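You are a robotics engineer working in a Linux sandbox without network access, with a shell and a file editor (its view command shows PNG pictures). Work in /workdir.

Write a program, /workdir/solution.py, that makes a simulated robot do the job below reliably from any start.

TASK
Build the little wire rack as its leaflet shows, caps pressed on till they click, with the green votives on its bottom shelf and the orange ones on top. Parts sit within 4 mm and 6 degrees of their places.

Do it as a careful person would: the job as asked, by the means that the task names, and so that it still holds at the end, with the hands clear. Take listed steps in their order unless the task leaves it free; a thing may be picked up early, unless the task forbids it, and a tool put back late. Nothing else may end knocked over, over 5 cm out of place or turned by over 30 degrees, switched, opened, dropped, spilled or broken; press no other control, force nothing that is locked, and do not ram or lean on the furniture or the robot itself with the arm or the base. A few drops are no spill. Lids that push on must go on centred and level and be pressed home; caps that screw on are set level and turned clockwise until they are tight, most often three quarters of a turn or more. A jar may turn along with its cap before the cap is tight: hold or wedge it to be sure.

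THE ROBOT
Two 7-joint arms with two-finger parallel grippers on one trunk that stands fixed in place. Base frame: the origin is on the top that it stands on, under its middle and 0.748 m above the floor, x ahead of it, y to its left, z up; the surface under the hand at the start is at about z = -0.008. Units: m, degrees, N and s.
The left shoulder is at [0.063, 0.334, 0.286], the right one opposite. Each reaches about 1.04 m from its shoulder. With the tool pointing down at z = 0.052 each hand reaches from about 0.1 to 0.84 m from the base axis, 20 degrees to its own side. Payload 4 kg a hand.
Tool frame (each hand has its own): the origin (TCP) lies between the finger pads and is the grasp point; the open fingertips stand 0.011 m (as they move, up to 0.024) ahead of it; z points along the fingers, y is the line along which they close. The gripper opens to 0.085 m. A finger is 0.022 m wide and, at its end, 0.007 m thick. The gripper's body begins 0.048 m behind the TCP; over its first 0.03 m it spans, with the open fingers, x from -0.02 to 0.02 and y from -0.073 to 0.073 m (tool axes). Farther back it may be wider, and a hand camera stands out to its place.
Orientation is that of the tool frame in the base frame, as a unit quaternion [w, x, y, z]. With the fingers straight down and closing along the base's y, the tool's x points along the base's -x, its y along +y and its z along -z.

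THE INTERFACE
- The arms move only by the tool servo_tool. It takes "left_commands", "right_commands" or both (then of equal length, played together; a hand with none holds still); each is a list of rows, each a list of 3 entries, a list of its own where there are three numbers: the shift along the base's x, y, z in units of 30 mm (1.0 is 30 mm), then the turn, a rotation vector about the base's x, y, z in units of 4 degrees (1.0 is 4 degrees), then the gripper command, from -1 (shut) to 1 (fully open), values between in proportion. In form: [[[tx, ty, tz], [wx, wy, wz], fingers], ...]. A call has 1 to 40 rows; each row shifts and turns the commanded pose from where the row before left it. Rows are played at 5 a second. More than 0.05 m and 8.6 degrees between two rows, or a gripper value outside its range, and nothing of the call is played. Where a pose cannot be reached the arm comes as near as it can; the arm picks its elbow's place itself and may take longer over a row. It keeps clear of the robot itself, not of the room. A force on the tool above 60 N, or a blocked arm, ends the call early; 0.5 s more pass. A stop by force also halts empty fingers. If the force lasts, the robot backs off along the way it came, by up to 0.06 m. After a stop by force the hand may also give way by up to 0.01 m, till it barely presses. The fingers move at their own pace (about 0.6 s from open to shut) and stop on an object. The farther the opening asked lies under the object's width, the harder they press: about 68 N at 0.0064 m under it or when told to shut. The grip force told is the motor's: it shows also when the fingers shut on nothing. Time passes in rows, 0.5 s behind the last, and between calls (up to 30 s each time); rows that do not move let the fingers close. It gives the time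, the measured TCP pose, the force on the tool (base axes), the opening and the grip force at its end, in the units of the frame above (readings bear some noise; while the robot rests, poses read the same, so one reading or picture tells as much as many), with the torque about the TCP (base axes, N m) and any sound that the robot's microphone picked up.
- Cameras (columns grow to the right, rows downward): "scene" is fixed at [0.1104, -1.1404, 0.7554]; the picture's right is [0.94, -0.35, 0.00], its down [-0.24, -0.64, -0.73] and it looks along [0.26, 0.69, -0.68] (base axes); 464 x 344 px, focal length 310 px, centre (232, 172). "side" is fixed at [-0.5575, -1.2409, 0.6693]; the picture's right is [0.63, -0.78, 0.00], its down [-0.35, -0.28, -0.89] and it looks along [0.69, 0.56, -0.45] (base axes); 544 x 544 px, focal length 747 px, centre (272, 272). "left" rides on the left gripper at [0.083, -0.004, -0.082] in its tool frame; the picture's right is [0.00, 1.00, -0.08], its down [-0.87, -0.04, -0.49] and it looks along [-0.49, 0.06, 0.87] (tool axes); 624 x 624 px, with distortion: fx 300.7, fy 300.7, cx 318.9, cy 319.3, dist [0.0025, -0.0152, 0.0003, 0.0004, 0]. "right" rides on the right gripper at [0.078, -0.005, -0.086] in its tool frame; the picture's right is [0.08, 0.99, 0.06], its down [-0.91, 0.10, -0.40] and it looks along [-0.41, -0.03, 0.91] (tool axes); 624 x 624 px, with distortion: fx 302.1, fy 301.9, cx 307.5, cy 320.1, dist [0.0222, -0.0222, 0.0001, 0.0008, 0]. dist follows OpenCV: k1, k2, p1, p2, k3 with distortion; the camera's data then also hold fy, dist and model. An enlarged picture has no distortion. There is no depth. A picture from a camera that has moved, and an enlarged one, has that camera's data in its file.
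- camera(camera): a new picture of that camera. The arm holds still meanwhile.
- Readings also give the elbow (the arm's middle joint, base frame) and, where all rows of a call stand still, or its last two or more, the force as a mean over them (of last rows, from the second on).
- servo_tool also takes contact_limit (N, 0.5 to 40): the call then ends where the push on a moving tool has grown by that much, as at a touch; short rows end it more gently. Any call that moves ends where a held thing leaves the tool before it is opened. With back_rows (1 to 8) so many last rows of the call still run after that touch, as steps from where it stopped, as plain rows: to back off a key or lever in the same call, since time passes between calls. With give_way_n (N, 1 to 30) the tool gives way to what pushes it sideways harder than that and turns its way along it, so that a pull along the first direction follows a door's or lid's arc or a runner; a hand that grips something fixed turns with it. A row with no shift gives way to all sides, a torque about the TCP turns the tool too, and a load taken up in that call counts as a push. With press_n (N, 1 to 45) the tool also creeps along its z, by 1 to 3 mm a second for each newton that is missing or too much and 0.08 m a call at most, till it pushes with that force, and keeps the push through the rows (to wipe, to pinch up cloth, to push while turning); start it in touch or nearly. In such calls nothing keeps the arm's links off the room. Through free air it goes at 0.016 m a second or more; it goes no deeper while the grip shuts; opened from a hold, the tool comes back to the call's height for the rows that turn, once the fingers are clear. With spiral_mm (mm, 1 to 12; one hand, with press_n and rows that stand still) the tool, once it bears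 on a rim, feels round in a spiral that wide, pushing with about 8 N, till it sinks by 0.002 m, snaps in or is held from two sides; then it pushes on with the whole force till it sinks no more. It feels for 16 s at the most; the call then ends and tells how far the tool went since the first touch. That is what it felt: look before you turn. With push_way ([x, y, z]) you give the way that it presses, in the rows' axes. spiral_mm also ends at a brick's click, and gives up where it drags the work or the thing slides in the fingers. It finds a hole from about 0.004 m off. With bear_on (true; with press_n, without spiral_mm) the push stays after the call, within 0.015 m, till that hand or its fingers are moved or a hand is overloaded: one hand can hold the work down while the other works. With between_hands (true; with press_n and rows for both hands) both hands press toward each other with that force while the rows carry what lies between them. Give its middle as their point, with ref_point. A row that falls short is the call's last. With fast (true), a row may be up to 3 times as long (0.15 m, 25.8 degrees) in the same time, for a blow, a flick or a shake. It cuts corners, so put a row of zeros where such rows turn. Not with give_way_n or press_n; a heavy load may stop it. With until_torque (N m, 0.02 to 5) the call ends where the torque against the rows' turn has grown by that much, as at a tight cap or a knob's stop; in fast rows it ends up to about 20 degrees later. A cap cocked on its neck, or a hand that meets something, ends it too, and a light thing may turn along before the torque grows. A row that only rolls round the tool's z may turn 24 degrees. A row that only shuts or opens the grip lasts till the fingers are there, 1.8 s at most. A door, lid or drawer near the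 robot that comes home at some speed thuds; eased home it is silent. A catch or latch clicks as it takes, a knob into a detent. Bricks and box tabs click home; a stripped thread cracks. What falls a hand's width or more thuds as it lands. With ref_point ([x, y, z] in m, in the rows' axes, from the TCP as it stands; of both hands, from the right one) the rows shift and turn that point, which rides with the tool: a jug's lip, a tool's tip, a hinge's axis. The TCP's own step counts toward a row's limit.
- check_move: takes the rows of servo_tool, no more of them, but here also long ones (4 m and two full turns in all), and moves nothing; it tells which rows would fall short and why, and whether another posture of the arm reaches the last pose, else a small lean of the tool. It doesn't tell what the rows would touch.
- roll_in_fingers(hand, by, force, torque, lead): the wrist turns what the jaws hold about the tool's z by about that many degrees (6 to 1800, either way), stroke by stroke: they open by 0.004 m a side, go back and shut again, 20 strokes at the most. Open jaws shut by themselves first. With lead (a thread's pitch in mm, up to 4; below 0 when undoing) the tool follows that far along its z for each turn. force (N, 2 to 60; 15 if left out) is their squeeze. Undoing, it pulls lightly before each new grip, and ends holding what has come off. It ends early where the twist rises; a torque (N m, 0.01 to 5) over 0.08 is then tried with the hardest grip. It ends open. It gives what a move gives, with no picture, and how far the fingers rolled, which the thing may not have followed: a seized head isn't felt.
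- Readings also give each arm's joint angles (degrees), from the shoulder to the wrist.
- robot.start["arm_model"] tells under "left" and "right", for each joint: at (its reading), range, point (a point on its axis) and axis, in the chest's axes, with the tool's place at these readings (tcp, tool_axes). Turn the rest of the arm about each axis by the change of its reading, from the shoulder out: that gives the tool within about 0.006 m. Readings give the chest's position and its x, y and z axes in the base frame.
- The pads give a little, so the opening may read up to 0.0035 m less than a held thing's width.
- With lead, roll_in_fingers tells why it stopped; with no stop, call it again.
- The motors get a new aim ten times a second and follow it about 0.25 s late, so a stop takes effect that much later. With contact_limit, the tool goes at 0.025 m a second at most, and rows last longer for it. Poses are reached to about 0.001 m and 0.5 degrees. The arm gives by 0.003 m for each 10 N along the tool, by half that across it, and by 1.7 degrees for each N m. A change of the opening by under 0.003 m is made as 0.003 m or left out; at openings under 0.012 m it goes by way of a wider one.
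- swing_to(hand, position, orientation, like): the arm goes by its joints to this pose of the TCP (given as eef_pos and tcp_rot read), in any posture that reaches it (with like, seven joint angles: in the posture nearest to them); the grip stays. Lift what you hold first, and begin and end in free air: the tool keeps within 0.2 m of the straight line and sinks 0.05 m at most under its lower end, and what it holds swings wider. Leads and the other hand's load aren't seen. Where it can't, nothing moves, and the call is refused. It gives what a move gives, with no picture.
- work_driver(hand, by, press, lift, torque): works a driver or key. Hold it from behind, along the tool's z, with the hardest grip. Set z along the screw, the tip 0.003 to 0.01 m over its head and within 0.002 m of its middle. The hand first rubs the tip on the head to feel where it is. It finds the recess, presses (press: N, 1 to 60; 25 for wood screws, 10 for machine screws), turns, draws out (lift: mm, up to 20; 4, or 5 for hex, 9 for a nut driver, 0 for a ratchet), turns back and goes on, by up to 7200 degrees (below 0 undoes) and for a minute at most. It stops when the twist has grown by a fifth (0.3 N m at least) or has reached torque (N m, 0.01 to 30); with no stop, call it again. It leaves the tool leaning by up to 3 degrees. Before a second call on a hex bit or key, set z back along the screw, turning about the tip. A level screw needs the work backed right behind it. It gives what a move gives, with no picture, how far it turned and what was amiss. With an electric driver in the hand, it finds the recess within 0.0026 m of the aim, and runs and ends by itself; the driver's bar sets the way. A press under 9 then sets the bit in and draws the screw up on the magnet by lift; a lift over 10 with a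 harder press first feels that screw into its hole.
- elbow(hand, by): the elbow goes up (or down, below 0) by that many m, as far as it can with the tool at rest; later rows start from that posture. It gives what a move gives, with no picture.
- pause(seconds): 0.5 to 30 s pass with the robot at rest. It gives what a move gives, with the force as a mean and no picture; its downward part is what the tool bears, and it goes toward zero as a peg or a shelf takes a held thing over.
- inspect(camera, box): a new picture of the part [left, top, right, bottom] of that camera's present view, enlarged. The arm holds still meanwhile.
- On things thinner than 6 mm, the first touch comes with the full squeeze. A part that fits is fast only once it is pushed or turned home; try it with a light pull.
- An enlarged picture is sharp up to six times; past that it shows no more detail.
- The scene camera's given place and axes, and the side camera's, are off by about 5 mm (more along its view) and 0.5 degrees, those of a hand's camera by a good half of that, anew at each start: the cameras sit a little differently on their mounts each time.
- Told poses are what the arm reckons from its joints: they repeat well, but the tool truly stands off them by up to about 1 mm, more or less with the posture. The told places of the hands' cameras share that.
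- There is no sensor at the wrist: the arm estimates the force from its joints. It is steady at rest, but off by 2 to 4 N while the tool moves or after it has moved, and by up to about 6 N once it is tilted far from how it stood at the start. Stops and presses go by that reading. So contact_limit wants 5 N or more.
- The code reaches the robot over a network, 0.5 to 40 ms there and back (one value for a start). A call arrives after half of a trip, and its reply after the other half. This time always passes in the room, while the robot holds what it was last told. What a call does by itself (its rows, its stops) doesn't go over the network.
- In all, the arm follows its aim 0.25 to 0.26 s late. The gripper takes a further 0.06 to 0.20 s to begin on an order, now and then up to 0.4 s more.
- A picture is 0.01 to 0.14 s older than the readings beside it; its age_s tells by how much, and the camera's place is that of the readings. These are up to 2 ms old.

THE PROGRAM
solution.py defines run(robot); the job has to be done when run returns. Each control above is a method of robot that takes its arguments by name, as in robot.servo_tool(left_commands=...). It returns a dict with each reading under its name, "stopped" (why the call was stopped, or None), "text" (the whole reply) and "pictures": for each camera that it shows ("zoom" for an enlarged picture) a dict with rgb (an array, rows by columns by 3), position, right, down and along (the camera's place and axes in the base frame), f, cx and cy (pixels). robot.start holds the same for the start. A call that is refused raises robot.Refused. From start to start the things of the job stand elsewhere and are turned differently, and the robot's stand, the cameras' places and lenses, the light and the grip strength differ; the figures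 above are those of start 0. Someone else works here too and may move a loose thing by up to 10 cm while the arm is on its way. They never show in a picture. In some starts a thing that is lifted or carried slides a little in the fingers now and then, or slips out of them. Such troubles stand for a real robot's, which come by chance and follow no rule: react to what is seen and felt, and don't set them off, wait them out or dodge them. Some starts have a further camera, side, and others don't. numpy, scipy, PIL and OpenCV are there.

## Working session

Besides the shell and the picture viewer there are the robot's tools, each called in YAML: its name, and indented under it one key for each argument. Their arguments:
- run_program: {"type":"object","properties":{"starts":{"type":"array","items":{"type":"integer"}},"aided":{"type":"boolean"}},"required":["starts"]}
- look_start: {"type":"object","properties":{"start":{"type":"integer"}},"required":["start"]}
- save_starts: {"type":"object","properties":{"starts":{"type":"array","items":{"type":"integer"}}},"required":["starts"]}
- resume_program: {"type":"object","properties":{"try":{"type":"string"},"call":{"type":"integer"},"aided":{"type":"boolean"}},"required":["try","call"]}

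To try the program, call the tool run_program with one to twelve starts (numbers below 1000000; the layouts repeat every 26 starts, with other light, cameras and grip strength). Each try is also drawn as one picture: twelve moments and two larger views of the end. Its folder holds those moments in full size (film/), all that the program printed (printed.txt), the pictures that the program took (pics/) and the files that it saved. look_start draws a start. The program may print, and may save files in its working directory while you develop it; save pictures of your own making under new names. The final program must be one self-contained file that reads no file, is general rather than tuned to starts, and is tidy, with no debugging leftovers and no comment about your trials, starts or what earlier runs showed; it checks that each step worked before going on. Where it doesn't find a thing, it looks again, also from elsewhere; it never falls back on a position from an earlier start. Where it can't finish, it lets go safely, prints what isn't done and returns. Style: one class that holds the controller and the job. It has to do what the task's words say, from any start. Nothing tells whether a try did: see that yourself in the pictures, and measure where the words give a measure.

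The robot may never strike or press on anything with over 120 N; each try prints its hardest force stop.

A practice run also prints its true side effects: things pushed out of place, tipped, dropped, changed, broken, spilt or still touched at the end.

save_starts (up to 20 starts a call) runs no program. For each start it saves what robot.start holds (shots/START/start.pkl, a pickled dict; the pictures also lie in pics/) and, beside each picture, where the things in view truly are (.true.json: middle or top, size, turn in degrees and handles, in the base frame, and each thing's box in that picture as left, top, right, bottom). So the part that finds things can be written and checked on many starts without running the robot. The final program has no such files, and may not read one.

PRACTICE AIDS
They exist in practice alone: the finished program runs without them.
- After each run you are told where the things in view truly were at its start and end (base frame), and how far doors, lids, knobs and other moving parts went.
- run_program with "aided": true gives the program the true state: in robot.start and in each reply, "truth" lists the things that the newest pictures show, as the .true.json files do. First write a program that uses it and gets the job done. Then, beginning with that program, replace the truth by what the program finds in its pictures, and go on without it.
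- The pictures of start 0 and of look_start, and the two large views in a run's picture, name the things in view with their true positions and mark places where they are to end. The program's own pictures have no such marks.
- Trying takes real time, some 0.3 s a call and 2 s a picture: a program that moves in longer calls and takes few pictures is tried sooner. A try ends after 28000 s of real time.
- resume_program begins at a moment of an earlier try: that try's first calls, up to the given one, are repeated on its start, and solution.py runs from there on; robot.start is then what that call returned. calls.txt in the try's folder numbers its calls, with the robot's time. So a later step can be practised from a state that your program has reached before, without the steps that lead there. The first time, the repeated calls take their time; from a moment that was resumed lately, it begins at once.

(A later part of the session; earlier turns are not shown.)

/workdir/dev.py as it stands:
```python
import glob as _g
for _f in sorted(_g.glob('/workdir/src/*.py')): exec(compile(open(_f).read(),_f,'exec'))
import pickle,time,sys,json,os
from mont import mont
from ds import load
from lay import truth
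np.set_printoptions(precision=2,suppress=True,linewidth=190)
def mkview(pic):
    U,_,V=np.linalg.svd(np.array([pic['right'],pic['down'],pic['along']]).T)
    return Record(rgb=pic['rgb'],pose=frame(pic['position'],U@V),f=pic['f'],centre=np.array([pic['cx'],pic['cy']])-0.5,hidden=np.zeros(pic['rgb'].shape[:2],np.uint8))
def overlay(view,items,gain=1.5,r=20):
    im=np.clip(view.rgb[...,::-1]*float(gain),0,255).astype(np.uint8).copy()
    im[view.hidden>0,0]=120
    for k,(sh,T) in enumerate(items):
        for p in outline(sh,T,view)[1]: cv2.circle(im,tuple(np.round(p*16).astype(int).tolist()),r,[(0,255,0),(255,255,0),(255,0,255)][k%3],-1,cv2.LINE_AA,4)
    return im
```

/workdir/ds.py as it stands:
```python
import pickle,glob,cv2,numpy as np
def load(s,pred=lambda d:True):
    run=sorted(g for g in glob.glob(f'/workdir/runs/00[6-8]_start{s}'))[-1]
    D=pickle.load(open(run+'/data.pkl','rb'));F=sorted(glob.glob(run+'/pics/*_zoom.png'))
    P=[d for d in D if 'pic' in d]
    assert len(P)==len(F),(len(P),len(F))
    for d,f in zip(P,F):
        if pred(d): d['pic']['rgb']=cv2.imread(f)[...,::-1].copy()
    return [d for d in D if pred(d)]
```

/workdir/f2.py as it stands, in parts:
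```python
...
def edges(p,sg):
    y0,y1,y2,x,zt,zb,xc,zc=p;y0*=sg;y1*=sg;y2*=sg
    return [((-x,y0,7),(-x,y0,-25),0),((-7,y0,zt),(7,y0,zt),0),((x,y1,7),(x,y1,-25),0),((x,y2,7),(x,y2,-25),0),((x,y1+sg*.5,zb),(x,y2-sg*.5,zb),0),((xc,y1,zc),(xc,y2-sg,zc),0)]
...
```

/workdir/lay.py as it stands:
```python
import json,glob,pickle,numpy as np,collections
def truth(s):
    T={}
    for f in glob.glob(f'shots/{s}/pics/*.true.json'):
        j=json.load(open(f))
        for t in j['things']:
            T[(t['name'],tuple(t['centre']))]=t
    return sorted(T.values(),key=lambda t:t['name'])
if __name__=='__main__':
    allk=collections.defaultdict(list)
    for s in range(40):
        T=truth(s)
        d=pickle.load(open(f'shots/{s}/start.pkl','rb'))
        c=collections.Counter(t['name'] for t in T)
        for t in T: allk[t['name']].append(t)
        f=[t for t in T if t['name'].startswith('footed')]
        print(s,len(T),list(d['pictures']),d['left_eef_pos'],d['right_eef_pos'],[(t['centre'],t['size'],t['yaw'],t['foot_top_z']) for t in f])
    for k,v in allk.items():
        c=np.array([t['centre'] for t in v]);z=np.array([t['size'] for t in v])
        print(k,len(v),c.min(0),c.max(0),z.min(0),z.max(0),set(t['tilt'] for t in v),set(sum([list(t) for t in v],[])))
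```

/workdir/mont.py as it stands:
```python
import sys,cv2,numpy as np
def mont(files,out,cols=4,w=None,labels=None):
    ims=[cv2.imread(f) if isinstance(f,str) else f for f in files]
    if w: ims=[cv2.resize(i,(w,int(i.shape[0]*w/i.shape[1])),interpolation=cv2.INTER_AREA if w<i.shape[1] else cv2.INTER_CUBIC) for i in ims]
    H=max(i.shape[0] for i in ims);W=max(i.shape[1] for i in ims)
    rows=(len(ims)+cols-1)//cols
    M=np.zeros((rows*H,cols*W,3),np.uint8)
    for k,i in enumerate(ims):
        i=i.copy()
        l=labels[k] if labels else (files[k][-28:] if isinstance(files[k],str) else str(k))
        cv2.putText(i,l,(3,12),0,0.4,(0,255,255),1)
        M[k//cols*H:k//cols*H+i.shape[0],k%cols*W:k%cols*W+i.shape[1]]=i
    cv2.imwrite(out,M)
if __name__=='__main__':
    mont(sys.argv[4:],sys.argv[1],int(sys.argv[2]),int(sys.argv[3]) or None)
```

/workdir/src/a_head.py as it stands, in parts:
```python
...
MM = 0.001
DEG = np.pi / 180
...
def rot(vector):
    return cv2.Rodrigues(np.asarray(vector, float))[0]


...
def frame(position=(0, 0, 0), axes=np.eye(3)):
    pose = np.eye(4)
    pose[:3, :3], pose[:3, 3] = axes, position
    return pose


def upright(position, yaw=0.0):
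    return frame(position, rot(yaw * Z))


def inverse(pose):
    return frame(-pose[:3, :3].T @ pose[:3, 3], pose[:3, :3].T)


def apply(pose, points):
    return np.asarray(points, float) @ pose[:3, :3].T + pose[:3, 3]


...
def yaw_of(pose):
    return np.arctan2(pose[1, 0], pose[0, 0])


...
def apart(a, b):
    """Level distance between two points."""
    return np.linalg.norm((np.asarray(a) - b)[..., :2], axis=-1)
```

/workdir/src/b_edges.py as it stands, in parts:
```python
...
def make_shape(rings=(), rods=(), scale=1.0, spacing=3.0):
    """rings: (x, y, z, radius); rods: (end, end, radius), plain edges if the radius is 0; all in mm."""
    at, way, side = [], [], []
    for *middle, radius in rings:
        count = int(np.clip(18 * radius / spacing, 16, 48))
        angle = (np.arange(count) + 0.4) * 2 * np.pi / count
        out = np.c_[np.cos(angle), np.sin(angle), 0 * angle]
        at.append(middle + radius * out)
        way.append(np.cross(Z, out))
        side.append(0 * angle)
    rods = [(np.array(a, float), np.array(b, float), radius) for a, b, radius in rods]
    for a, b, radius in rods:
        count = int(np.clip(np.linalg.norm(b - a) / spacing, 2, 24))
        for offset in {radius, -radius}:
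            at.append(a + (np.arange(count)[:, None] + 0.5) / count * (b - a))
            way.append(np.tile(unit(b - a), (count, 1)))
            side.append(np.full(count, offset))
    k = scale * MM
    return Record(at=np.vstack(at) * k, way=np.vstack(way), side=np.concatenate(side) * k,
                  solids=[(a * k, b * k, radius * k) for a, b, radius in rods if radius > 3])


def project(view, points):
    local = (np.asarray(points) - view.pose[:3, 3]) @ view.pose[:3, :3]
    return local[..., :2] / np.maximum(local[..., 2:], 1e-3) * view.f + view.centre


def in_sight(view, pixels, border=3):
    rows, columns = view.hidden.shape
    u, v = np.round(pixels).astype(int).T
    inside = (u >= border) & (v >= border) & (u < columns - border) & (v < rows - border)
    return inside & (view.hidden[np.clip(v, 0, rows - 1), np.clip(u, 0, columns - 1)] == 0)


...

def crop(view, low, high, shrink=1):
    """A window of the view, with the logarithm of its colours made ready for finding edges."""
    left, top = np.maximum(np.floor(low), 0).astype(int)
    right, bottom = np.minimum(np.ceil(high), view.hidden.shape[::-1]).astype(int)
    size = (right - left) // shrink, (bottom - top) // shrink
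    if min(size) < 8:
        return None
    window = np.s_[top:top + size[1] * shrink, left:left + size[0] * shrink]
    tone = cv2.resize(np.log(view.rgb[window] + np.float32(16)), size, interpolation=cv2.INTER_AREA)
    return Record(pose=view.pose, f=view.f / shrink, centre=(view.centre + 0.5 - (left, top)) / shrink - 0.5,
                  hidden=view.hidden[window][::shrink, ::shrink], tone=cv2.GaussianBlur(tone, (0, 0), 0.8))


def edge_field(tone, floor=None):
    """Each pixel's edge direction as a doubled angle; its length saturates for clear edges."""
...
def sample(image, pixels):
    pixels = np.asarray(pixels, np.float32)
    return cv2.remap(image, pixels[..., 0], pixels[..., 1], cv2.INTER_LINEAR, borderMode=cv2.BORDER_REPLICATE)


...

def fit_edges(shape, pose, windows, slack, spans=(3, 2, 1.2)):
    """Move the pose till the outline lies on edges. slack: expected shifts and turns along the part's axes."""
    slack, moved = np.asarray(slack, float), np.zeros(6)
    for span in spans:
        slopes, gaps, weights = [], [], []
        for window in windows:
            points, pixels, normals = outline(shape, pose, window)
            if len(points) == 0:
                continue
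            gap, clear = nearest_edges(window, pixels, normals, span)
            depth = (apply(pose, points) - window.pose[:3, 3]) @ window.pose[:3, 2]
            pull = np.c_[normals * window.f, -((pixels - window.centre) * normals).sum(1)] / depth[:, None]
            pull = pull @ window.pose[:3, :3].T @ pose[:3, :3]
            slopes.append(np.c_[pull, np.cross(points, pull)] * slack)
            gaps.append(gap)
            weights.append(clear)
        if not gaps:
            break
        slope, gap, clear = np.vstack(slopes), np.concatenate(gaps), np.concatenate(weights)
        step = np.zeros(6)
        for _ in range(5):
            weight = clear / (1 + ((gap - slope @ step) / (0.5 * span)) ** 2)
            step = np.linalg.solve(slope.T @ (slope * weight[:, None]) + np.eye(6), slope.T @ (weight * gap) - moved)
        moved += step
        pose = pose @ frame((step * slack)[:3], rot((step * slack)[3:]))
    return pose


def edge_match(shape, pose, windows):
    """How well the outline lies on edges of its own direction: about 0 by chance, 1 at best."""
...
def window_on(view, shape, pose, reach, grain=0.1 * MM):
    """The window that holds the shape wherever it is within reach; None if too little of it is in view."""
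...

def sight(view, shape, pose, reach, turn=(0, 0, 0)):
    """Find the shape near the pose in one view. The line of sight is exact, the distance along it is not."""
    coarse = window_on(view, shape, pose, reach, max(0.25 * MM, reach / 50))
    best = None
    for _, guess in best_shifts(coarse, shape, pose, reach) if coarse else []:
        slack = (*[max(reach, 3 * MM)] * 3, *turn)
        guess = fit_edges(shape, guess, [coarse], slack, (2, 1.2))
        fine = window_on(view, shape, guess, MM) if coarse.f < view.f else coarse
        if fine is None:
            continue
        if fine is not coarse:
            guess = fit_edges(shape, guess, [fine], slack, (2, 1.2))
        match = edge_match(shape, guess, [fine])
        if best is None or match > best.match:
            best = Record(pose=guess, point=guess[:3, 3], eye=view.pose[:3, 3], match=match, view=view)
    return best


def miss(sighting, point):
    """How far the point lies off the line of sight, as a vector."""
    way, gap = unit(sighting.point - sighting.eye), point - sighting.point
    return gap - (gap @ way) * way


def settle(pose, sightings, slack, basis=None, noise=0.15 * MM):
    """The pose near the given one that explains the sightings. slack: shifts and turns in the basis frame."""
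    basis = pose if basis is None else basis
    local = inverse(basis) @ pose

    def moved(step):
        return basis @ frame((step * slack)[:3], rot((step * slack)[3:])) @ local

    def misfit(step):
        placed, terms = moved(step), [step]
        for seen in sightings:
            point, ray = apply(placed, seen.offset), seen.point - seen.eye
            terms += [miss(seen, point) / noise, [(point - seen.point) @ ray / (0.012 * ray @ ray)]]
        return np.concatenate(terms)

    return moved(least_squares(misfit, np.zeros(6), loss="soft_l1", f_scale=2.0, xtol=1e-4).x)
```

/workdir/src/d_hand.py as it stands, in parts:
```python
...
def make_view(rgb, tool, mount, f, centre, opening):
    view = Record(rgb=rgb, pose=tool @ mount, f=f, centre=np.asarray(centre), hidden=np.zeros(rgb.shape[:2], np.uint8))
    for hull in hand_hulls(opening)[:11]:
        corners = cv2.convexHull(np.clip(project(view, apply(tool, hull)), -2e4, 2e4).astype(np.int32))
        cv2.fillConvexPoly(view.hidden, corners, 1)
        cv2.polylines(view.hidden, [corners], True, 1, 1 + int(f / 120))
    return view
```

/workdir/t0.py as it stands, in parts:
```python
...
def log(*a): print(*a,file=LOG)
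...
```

View /workdir/v/a.png

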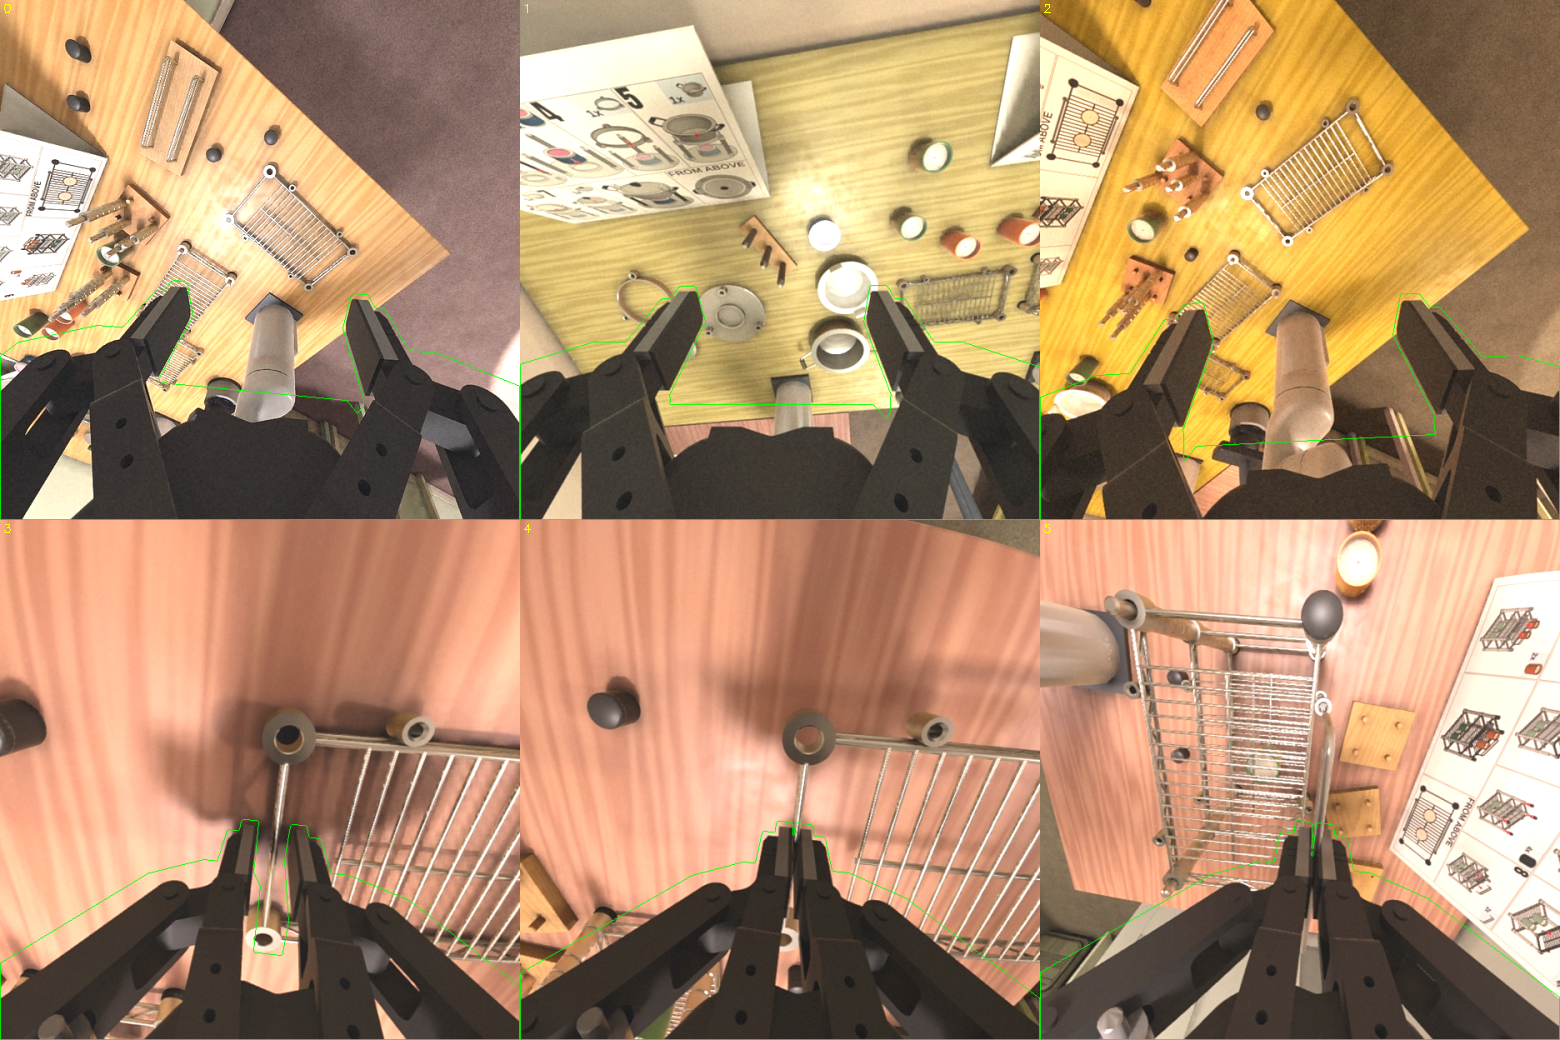

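```bash
cd /workdir && python - <<'E'
s=open('src/b_edges.py').read()
s=s.replace("if radius > 3])","if radius > 1.8])")
s=s.replace('''def crop(view, low, high, shrink=1):
    """A window of the view, with the logarithm of its colours made ready for finding edges."""''','''def tone_of(rgb):
    """The smoothed logarithm of the colours, in which edges count the same in light and shade."""
    return cv2.GaussianBlur(cv2.LUT(rgb, np.log(np.arange(16, 272, dtype=np.float32))), (0, 0), 0.8)


def crop(view, low, high, shrink=1):
    """A window of the view, made ready for finding edges."""''')
s=s.replace('''    tone = cv2.resize(np.log(view.rgb[window] + np.float32(16)), size, interpolation=cv2.INTER_AREA)
''','')
s=s.replace("hidden=view.hidden[window][::shrink, ::shrink], tone=cv2.GaussianBlur(tone, (0, 0), 0.8))","hidden=view.hidden[window][::shrink, ::shrink],\n                  tone=tone_of(cv2.resize(view.rgb[window], size, interpolation=cv2.INTER_AREA)))")
s=s.replace('''def fit_edges(shape, pose, windows, slack, spans=(3, 2, 1.2)):
    """Move the pose till the outline lies on edges. slack: expected shifts and turns along the part's axes."""
    slack, moved = np.asarray(slack, float), np.zeros(6)''','''def nudged(pose, step, pivot):
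    """The pose after a shift and a turn along the axes of the pivot, a frame on the part."""
    return pose @ pivot @ frame(step[:3], rot(step[3:])) @ inverse(pivot)


def fit_edges(shape, pose, windows, slack, spans=(3, 2, 1.2), pivot=np.eye(4)):
    """Move the pose till the outline lies on edges. slack: the shifts and turns to expect."""
    slack, moved = np.asarray(slack, float), np.zeros(6)''')
s=s.replace('''            pull = pull @ window.pose[:3, :3].T @ pose[:3, :3]
            slopes.append(np.c_[pull, np.cross(points, pull)] * slack)''','''            pull = pull @ window.pose[:3, :3].T @ (pose @ pivot)[:3, :3]
            slopes.append(np.c_[pull, np.cross(apply(inverse(pivot), points), pull)] * slack)''')
s=s.replace("pose = pose @ frame((step * slack)[:3], rot((step * slack)[3:]))","pose = nudged(pose, step * slack, pivot)")
s=s[:s.index("def settle(")]+'''def settle(pose, sightings, slack, pivot=np.eye(4), noise=0.15 * MM):
    """The pose near the given one that explains the sightings of the part's marks."""
    def misfit(step):
        placed, terms = nudged(pose, step * slack, pivot), [step]
        for seen in sightings:
            point, ray = apply(placed, seen.offset), seen.point - seen.eye
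            terms += [miss(seen, point) / noise, [(point - seen.point) @ ray / (0.012 * ray @ ray)]]
        return np.concatenate(terms)

    step = least_squares(misfit, np.zeros(6), loss="soft_l1", f_scale=2.0, xtol=1e-4).x
    return nudged(pose, step * slack, pivot)


def agrees(sighting, pose, within):
    """Whether the sighting fits the part's pose, in its direction and in its apparent size."""
    point, ray = apply(pose, sighting.offset), sighting.point - sighting.eye
    return np.linalg.norm(miss(sighting, point)) < within and abs((point - sighting.point) @ ray) < 0.035 * ray @ ray
'''
s=s.replace('''def sight(view, shape, pose, reach, turn=(0, 0, 0)):
    """Find the shape near the pose in one view. The line of sight is exact, the distance along it is not."""
    coarse = window_on(view, shape, pose, reach, max(0.25 * MM, reach / 50))''','''def sight(view, mark, pose, reach, turn=(0, 0, 0)):
    """Find a mark near where the part's pose puts it. The line of sight is exact, the distance along it is not."""
    shape, pose = mark.shape, pose @ frame(mark.offset)
    coarse = window_on(view, shape, pose, reach, max(0.25 * MM, reach / 50))''')
s=s.replace("slack = (*[max(reach, 3 * MM)] * 3, *turn)","slack = (*[15 * MM] * 3, *turn)")
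s=s.replace("match=match, view=view)","offset=mark.offset, match=match)")
open('src/b_edges.py','w').write(s)
E
cat > src/c_parts.py <<'E'


# ---------------------------------------------------------------- the kit
# Sizes are in mm for a kit of scale 1. A part's frame has its origin in the middle of its underside.

CORNERS = [(105, 56), (-105, 56), (-105, -56), (105, -56)]
SOCKETS = [(60, 62.8), (-60, 62.8), (-60, -62.8), (60, -62.8)]
COLLAR, FOOT, STUD, PIN, BLOCK = 14.0, 5.6, 15.2, 29.0, 14.5
LONG, SHORT, CAP, VOTIVE, RAIL = 120.6, 92.5, 22.0, 50.0, 44.5


def turned(rings, drums=()):
    """A round figure from rings (z, radius) and solid drums (from z, to z, radius)."""
    return [(0, 0, z, r) for z, r in rings], [((0, 0, low), (0, 0, high), r) for low, high, r in drums]


def rail_figure():
    bend = [(52 + 8 * np.cos(a), 0, RAIL - 10 + 8 * np.sin(a)) for a in np.linspace(0, np.pi / 2, 5)]
    half = [(60, 0, 0.3), *bend]
    line = half + [(-x, y, z) for x, y, z in half[::-1]]
    return ([(60, 0, 0.3, 2), (-60, 0, 0.3, 2)],
            [(a, b, 2) for a, b in zip(line, line[1:])] + [((-57, 0, 28.3), (57, 0, 28.3), 1.5)])


def post_figure(length):
    shoulder = length - PIN
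    grooves = [(z + lip, 8) for z in np.arange(25.1, shoulder - 8, 12.7) for lip in (-0.6, 0.6)]
    return turned([(length, 3), (length - 1.5, 4.5), (shoulder, 4.5), (shoulder, 8), (0, 8), *grooves],
                  [(shoulder, length - 1.5, 4.5), (0, shoulder, 8)])


def deck_figure(top):
    wires = [((x, -53, top - 0.8), (x, 53, top - 0.8), 0.8) for x in range(-75, 76, 10)]
    for side, z in itertools.product((1, -1), (top - 1.7, top - 12)):
        wires += [((-94, 56 * side, z), (94, 56 * side, z), 1.5), ((105 * side, -45, z), (105 * side, 45, z), 1.5)]
    return [], wires


def make_kit(scale):
    """The kinds of part.

    marks: the shapes that tell one, each with its place on the part; whole: all of its outline;
    rests: the height over the table at which it waits; rings: their height and radii, to spot it from above.
    """
    k = scale * MM

    def marks(figure, places=((0, 0, 0),)):
        shape = make_shape(*figure, scale, 1.5)
        return [Record(shape=shape, figure=figure, offset=np.array(place) * k) for place in places]

    def kind(name, telling, rests, ring_height, radii, more=()):
        rings, rods = [], []
        for mark in [*telling, *more]:
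            rings += [(*(ring[:3] + mark.offset / k), ring[3]) for ring in mark.figure[0]]
            rods += [(a + mark.offset / k, b + mark.offset / k, r) for a, b, r in mark.figure[1]]
        return name, Record(name=name, marks=telling, whole=make_shape(rings, rods, scale, 1.5), rests=rests * k,
                            ring_height=ring_height * k, radii=np.array(radii) * k)

    collar = turned([(0, 5.45), (0, 10), (-COLLAR, 10)], [(-COLLAR, 0, 10)])
    stud = turned([(STUD, 3), (STUD - 1.5, 4.5), (0, 10), (-COLLAR, 10)], [(0, STUD - 1.5, 4.5), (-COLLAR, 0, 10)])
    socket = turned([(0, 5.43), (0, 3.55), (-1.27, 2.33)])
    votive = turned([(VOTIVE, 22), (VOTIVE, 19.9), (0, 20)], [(0, VOTIVE - 1, 20)])
    cap = turned([(CAP - 2.5, 10.4), (0, 10.4)], [(0, CAP - 2.5, 10.4)])
    sockets = marks(socket, [(x, y, COLLAR) for x, y in SOCKETS])
    return dict([
        kind("footed shelf", marks(stud, [(x, y, FOOT + COLLAR) for x, y in CORNERS]), 0, FOOT + COLLAR, [10],
             marks(deck_figure(FOOT + COLLAR))),
        kind("shelf", marks(collar, [(x, y, COLLAR) for x, y in CORNERS]), 0, COLLAR, [10, 5.45],
             sockets + marks(deck_figure(COLLAR))),
        kind("long post", marks(post_figure(LONG)), BLOCK, LONG - PIN, [8]),
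        kind("short post", marks(post_figure(SHORT)), BLOCK, SHORT - PIN, [8]),
        kind("votive", marks(votive), 0, VOTIVE, [22, 19.9]),
        kind("cap", marks(cap), 0, CAP - 2.5, [10.4]),
        kind("rail", marks(rail_figure()), 4, RAIL - 2, []),
    ])
E
cat >> src/d_hand.py <<'E'


def pad_edges(side):
    """The edges of one open finger pad that the hand camera sees, in the tool frame (mm)."""
    face, inner, outer = side * 42.6, side * 44.1, side * 49.13
    return [((-11, face, 7), (-11, face, -25), 0), ((-7, face, 11), (7, face, 11), 0),
            ((11, inner, 7), (11, inner, -25), 0), ((11, outer, 7), (11, outer, -25), 0),
            ((11, side * 44.6, -26.5), (11, side * 48.6, -26.5), 0), ((10, inner, 8.9), (10, side * 48.1, 8.9), 0)]


def find_tool(views):
    """Where the tool truly is, from views of its two open pads that are posed in the told tool frame."""
    sightings = []
    for view, side in zip(views, (1, -1)):
        middle = np.array([5, 45 * side, -5])
        pad = make_shape(rods=[(a - middle, b - middle, 0) for a, b, _ in pad_edges(side)], spacing=1)
        sightings.append(sight(view, Record(shape=pad, offset=middle * MM), frame(), 10 * MM))
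    if not all(sightings):
        return frame(), 0.0
    pose = settle(frame(), sightings, [10 * MM] * 3 + [0] * 3)
    pads = make_shape(rods=pad_edges(1) + pad_edges(-1), spacing=0.8)
    windows = [window_on(view, pads, pose, 2 * MM) for view in views]
    if not all(windows):
        return frame(), 0.0
    pose = fit_edges(pads, pose, windows, [3 * MM] * 3 + [0.3 * DEG] * 3, (8, 5, 3, 2, 1.2, 1.2))
    return pose, edge_match(pads, pose, windows)
E
cat > src/e_find.py <<'E'


# ---------------------------------------------------------------- finding parts on the table
# An area is (x from, y from, x to, y to). Maps of it have x along their columns and y along their rows.

GRAIN = 0.8 * MM


def laid_flat(view, area, height, grain=GRAIN):
    """What the view shows of a level plane: its place in the area's map, its colours and where they hold."""
    eye = view.pose[:3, 3]
    rows, columns = view.hidden.shape
    corners = (np.array([(0, 0), (columns, 0), (0, rows), (columns, rows)]) - view.centre) / view.f
    rays = np.c_[corners, np.ones(4)] @ view.pose[:3, :3].T
    spread = eye[:2] + (eye[2] - height) * np.clip(rays[:, :2] / np.maximum(-rays[:, 2:], 0.05), -1.3, 1.3)
    low, high = ((np.clip([spread.min(0), spread.max(0)], area[:2], area[2:]) - area[:2]) / grain).astype(int)
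    if min(high - low) < 8:
        return None
    origin = np.append(area[:2] + low * grain, height)
    lens = np.array([[view.f, 0, view.centre[0]], [0, view.f, view.centre[1]], [0, 0, 1]])
    warp = lens @ view.pose[:3, :3].T @ np.c_[grain * X, grain * Y, origin - eye]
    rgb, seen = (cv2.warpPerspective(image, warp, tuple(high - low), flags=cv2.WARP_INVERSE_MAP | way)
                 for image, way in ((view.rgb, cv2.INTER_LINEAR), (1 - view.hidden, cv2.INTER_NEAREST)))
    return np.s_[low[1]:high[1], low[0]:high[0]], rgb, cv2.erode(seen, np.ones((7, 7), np.uint8))


def map_size(area, grain=GRAIN):
    return int((area[3] - area[1]) / grain) + 1, int((area[2] - area[0]) / grain) + 1


def level_edges(views, area, height):
    """The mean edge field of the views on a level plane: only edges at that height add up."""
    total, count = np.zeros((*map_size(area), 2), np.float32), np.full(map_size(area), 0.5, np.float32)
    for window, rgb, seen in filter(None, (laid_flat(view, area, height) for view in views)):
        for top in range(0, len(rgb), 256):
            band = np.s_[top:top + 256]
            total[window][band] += edge_field(tone_of(rgb[band]), 0.05) * seen[band, :, None]
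        count[window] += seen
    total /= count[..., None]
    return total


def ring_map(field, radii):
    span = int(max(radii) / GRAIN) + 2
    v, u = np.mgrid[-span:span + 1, -span:span + 1]
    band = sum(np.maximum(1 - abs(np.hypot(u, v) - radius / GRAIN), 0) for radius in radii)
    return sum(cv2.filter2D(plane, -1, band * wave(2 * np.arctan2(v, u)) / band.sum())
               for plane, wave in zip(cv2.split(field), (np.cos, np.sin)))


def peaks(score, count, spacing):
    """The pixels of the highest scores, at least the spacing apart."""
    score, found = score.copy(), []
    for _ in range(count):
        _, top, _, spot = cv2.minMaxLoc(score)
        if top > 0.06:
            found.append(np.array(spot, float))
            cv2.circle(score, spot, int(spacing), 0, -1)
    return found


def shelf_guesses(score, kind):
    """Pixels and headings at which all four corners of a shelf lie on rings."""
    yaws = np.arange(0, 2 * np.pi, 0.4 * DEG)
    corners = np.array([mark.offset[0] + 1j * mark.offset[1] for mark in kind.marks]) / GRAIN * np.exp(1j * yaws)[:, None]
    widened, found = cv2.dilate(score, np.ones((3, 3), np.uint8)), []
    for (u, v), first in itertools.product(peaks(score, 30, 12), (0, 1)):
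        spots = u + 1j * v + corners - corners[:, first:first + 1]
        total = np.sqrt(np.maximum(sample(widened, np.dstack([spots.real, spots.imag])), 0)).sum(1)
        middle = spots[total.argmax()].mean()
        found.append((total.max(), np.array([middle.real, middle.imag]), yaws[total.argmax()]))
    return [guess[1:] for guess in sorted(found, key=lambda guess: -guess[0])[:20]]


def rail_guesses(field, count):
    """Pixels and headings of straight bars that stand alone and end after a rail's length."""
    small = cv2.split(cv2.resize(field, None, fx=1 / 3, fy=1 / 3, interpolation=cv2.INTER_AREA))
    v, u = np.mgrid[-36:37, -36:37] * 3 * GRAIN / MM
    best, heading = np.zeros_like(small[0]), np.zeros_like(small[0])
    for yaw in np.arange(0, np.pi, 2.5 * DEG):
        along, across = abs(u * np.cos(yaw) + v * np.sin(yaw)), abs(v * np.cos(yaw) - u * np.sin(yaw))
        line = np.clip(2 - across / 2, 0, 1)
        bar, ends, sides = line * (along < 58), line * (abs(along - 75) < 9), (abs(across - 9) < 4) * (along < 58)
        score = cv2.filter2D(-np.cos(2 * yaw).astype(np.float32) * small[0] - np.sin(2 * yaw).astype(np.float32) * small[1], -1,
                             bar / bar.sum() - 0.5 * ends / ends.sum() - 0.7 * sides / sides.sum())
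        heading[score > best] = yaw
        best = np.maximum(best, score)
    return [(3 * spot + 1, heading[int(spot[1]), int(spot[0])]) for spot in peaks(best, count, 7)]


def examine(views, kind, pose):
    """Check a guess in the views that show it best; gives the part, with how well it matches."""
    sightings, turn = [], 0 if len(kind.radii) else 2 * DEG
    for mark in kind.marks:
        ends = apply(pose, mark.offset + [mark.shape.at.min(0), mark.shape.at.max(0)])
        showing = [view for view in views if in_sight(view, project(view, ends)).all()]
        showing.sort(key=lambda view: apart(view.pose[:3, 3], ends[0]))
        sightings.append([seen for view in showing[:4]
                          if (seen := sight(view, mark, pose, 8 * MM if turn else 3 * MM, (0, 0, turn)))])
    clear = [seen for group in sightings for seen in group if seen.match > 0.3]
    if turn and clear:
        pose = frame(pose[:3, 3], max(clear, key=lambda seen: seen.match).pose[:3, :3])
    if clear:
        pose = settle(pose, clear, [5 * MM, 5 * MM, MM, 0, 0, 2 * DEG], noise=0.5 * MM)
    matches = [sorted(seen.match * agrees(seen, pose, 2.5 * MM) for seen in group)[-2:] for group in sightings]
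    return Record(kind=kind, pose=pose, sightings=sightings, match=np.mean([np.mean(best or 0.2) for best in matches]))


def spot(views, kind, area, table, count=12):
    """Look for parts of a kind that stand in the area; the best matches come first."""
    field = level_edges(views, area, table + kind.rests + kind.ring_height)
    if not len(kind.radii):
        guesses = rail_guesses(field, count)
    elif len(kind.marks) > 1:
        guesses = shelf_guesses(ring_map(field, kind.radii), kind)
    else:
        guesses = [(pixel, 0) for pixel in peaks(ring_map(field, kind.radii), count, kind.radii[0] / GRAIN)]
    found = []
    for pixel, yaw in guesses:
        place = np.append(area[:2] + pixel * GRAIN, table + kind.rests)
        if all(apart(place, part.pose[:3, 3]) > 5 * MM for part in found):
            found.append(examine(views, kind, upright(place, yaw)))
    return sorted(found, key=lambda part: -part.match)


def gauge(views, area, table):
    """The kit's scale and the table's height, from collars that show in more than one view."""
    shelf = make_kit(1.0)["shelf"]
    collar, sightings, height = Record(shape=shelf.marks[0].shape, offset=np.zeros(3)), [], table + COLLAR * MM
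    for view in views:
        around = view.pose[[0, 1, 0, 1], 3] + (-0.4, -0.4, 0.4, 0.4)
        for pixel in peaks(ring_map(level_edges([view], around, height), shelf.radii), 6, 12):
            seen = sight(view, collar, frame(np.append(around[:2] + pixel * GRAIN, height)), 2 * MM)
            seen = seen and sight(view, collar, seen.pose, MM)
            if seen and seen.match > 0.5:
                sightings.append(seen)
    votes = []
    for a, b in itertools.combinations(sightings, 2):
        base, gap = b.eye - a.eye, (a.point - a.eye) - (b.point - b.eye)
        if np.linalg.norm(base) > 0.08:
            scale = base @ gap / (gap @ gap)
            if abs(scale - 1) < 0.2 and np.linalg.norm(base - scale * gap) < 4 * MM:
                votes.append((scale, a.eye[2] + scale * (a.point[2] - a.eye[2] - COLLAR * MM)))
    return np.median(votes, axis=0) if len(votes) >= 3 else None


def regauge(shelves):
    """The factor by which the scale is off, and the table's height, from the corners of whole shelves."""
    factors, heights = [], []
    for shelf in shelves:
        corners = []
        for mark, group in zip(shelf.kind.marks, shelf.sightings):
            group = [seen for seen in group if seen.match > 0.4 and agrees(seen, shelf.pose, 4 * MM)]
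            if len(group) > 1:
                pose = settle(shelf.pose, group, [5 * MM] * 3 + [0] * 3, noise=0.3 * MM)
                corners.append((apply(pose, mark.offset), mark.offset))
                heights.append(pose[2, 3])
        factors += [apart(a, b) / apart(p, q) for (a, p), (b, q) in itertools.combinations(corners, 2)
                    if apart(p, q) > 0.15]
    return (np.median(factors), np.median(heights)) if factors else None
E
cat >> src/d_hand.py <<'E'


def stitched(tiles):
    """One view from enlarged tiles that were taken from one place."""
    centre = np.max([tile.centre for tile in tiles], axis=0)
    size = (centre + np.max([tile.hidden.shape[::-1] - tile.centre for tile in tiles], axis=0)).astype(int)
    view = Record(rgb=np.zeros((size[1], size[0], 3), np.uint8), pose=tiles[0].pose, f=tiles[0].f, centre=centre,
                  hidden=np.ones(size[::-1], np.uint8))
    for tile in tiles:
        zoom = view.f / tile.f
        warp = np.c_[zoom * np.eye(2), centre - zoom * tile.centre]
        cv2.warpAffine(tile.rgb, warp, tuple(size), view.rgb, cv2.INTER_CUBIC, cv2.BORDER_TRANSPARENT)
        cv2.warpAffine(tile.hidden, warp, tuple(size), view.hidden, cv2.INTER_CUBIC, cv2.BORDER_TRANSPARENT)
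    return view
E
cat > sv.py <<'E'
from dev import *
def survey(s):
    D=load(s,lambda d:d['tag'][0] in('finger','survey'));fix={};V=[]
    for h in('left','right'):
        F=[d for d in D if d['tag'][0]=='finger' and d['hand']==h][:2];W=[mkview(d['pic']) for d in F]
        told=inverse(frame(*F[0]['tcp']))@W[0].pose
        for w in W: w.pose=told
        T,m=find_tool(W);assert m>.85;fix[h]=(told,inverse(T)@told)
    for n in sorted({d['tag'][1] for d in D if d['tag'][0]=='survey'}):
        tiles=[]
        for d in D:
            if d['tag']==('survey',n):
                v=mkview(d['pic']);told,mt=fix[d['hand']];tiles.append(make_view(v.rgb,v.pose@inverse(told),mt,v.f,v.centre,.085))
        V.append(stitched(tiles))
    return V,fix
AREA=np.array([-.12,-.95,.85,.6])
E
cat > s1.py <<'E'
from sv import *
cv2.setNumThreads(1)
for s in map(int,sys.argv[1:]):
    V,_=survey(s);t=time.time();T=truth(s)
    sc,tz=gauge(V,AREA,-.005);kit=make_kit(sc);t1=time.time()-t
    S=spot(V,kit['shelf'],AREA,tz);f,tz2=regauge(S[:2]);kit=make_kit(sc*f)
    print(f'== {s} scale {sc:.4f} {sc*f:.4f} table {tz/MM:.1f} {tz2/MM:.1f} true',[t['foot_top_z'][0] for t in T if 'foot' in t['name']],'%.1fs'%t1)
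    out=''
    for name,n,key in [('shelf',2,'small'),('footed shelf',1,'footed'),('long post',4,'long'),('short post',4,'short'),('votive',4,'votive'),('cap',4,'cap'),('rail',2,'rail')]:
        t=time.time();P=spot(V,kit[name],AREA,tz2,20)
        e=[min(apart(p.pose[:3,3],np.array(t_['centre'])) for p in P[:n])/MM for t_ in T if key in t_['name']]
        out+=f' {name[:5]} '+','.join('%d'%(100*p.match) for p in P[:n])+'/'+','.join('%d'%(100*p.match) for p in P[n:n+1])+' e%.1f'%max(e+[0])+' %.0fs |'%(time.time()-t)
    print(out,flush=True)
E
python s1.py 1 2 3
```

```text
== 1 scale 1.0003 0.9997 table -5.3 -5.5 true [-0.005] 1.8s
 shelf 74,66/42 e0.5 1s | foote 59/39 e0.4 2s | long  64,51,49,48/20 e1.0 1s | short 55,51,49,48/21 e0.8 1s | votiv 85,80,77,71/33 e0.6 1s | cap 84,81,80,76/73 e0.0 1s | rail 50,50/49 e39.3 2s |
== 2 scale 0.9860 0.9897 table -9.9 -10.0 true [-0.01] 1.8s
 shelf 73,71/40 e0.8 2s | foote 63/35 e0.7 2s | long  50,48,48,47/20 e1.0 1s | short 56,50,49,48/24 e1.0 1s | votiv 83,76,75,69/42 e0.7 1s | cap 81,76,76,74/72 e0.0 1s | rail 51,46/42 e39.8 2s |
== 3 scale 1.0424 1.0530 table -5.3 -5.8 true [-0.006] 1.8s
 shelf 77,76/59 e1.0 2s | foote 69/37 e0.5 2s | long  59,58,57,56/26 e0.7 1s | short 65,63,57,55/34 e0.8 1s | votiv 83,81,75,74/34 e1.0 1s | cap 88,87,87,85/75 e0.0 1s | rail 57,57/54 e41.4 2s |
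```

```bash
cd /workdir && cat > s2.py <<'E'
from sv import *
s=2;V,_=survey(s);kit=make_kit(.9897);tz=-.01
for t in truth(s):
    if 'rail' in t['name']: print(t['centre'],t['yaw'],t['size'],t['foot_top_z'])
P=spot(V,kit['rail'],AREA,tz,20);ims=[]
for p in P[:7]: print(p.pose[:3,3]/MM,yaw_of(p.pose)/DEG,p.match,[round(g.match,2) for g in p.sightings[0]])
def show(p,n=3,half=.09):
    c=p.pose[:3,3]
    for v in sorted([v for v in V if in_sight(v,project(v,c[None])).all()],key=lambda v:apart(v.pose[:3,3],c))[:n]:
        u=project(v,c);k=180/(half*v.f/np.linalg.norm(c-v.pose[:3,3]));M=np.c_[k*np.eye(2),220-k*u]
        w=Record(rgb=cv2.warpAffine(v.rgb,M,(440,440)),hidden=cv2.warpAffine(v.hidden,M,(440,440)),pose=v.pose,f=v.f*k,centre=v.centre*k+M[:,2]);ims.append(overlay(w,[(p.kind.whole,p.pose)],r=10))
show(P[0],4);show(P[2],4)
C=spot(V,kit['cap'],AREA,tz,20)
for p in C[4:8]: show(p,1,.04)
mont(ims,'v/a.png',4)
E
python s2.py
```

```text
[0.468, -0.675, 0.016] 110.0 [0.123, 0.004, 0.044] [-0.006, 0.039]
[0.431, -0.688, 0.016] 110.0 [0.123, 0.004, 0.044] [-0.006, 0.039]
[ 468.83 -675.68   -5.19] 110.26878776879659 0.5110597036322768 [0.47, 0.35, 0.4, 0.55]
[ 644.74 -871.23   -6.22] 94.90053407254487 0.4621471605802837 [0.46]
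[ 431.63 -689.69   -3.96] 112.44394233895858 0.42995888405266547 [0.47, 0.39, 0.33, 0.32]
[ 465.47 -671.23   -8.19] 110.14403398882722 0.3894147256604668 [0.29, 0.32, 0.33, 0.46]
[411.83 214.88  -6.16] 29.947003271217234 0.26748297262396237 [0.23, 0.17, 0.28, 0.3]
[-92.8   85.2   -6.04] 92.50000200486457 0.2 []
[-95.2  118.8   -6.04] 90.00000250447816 0.2 []
```

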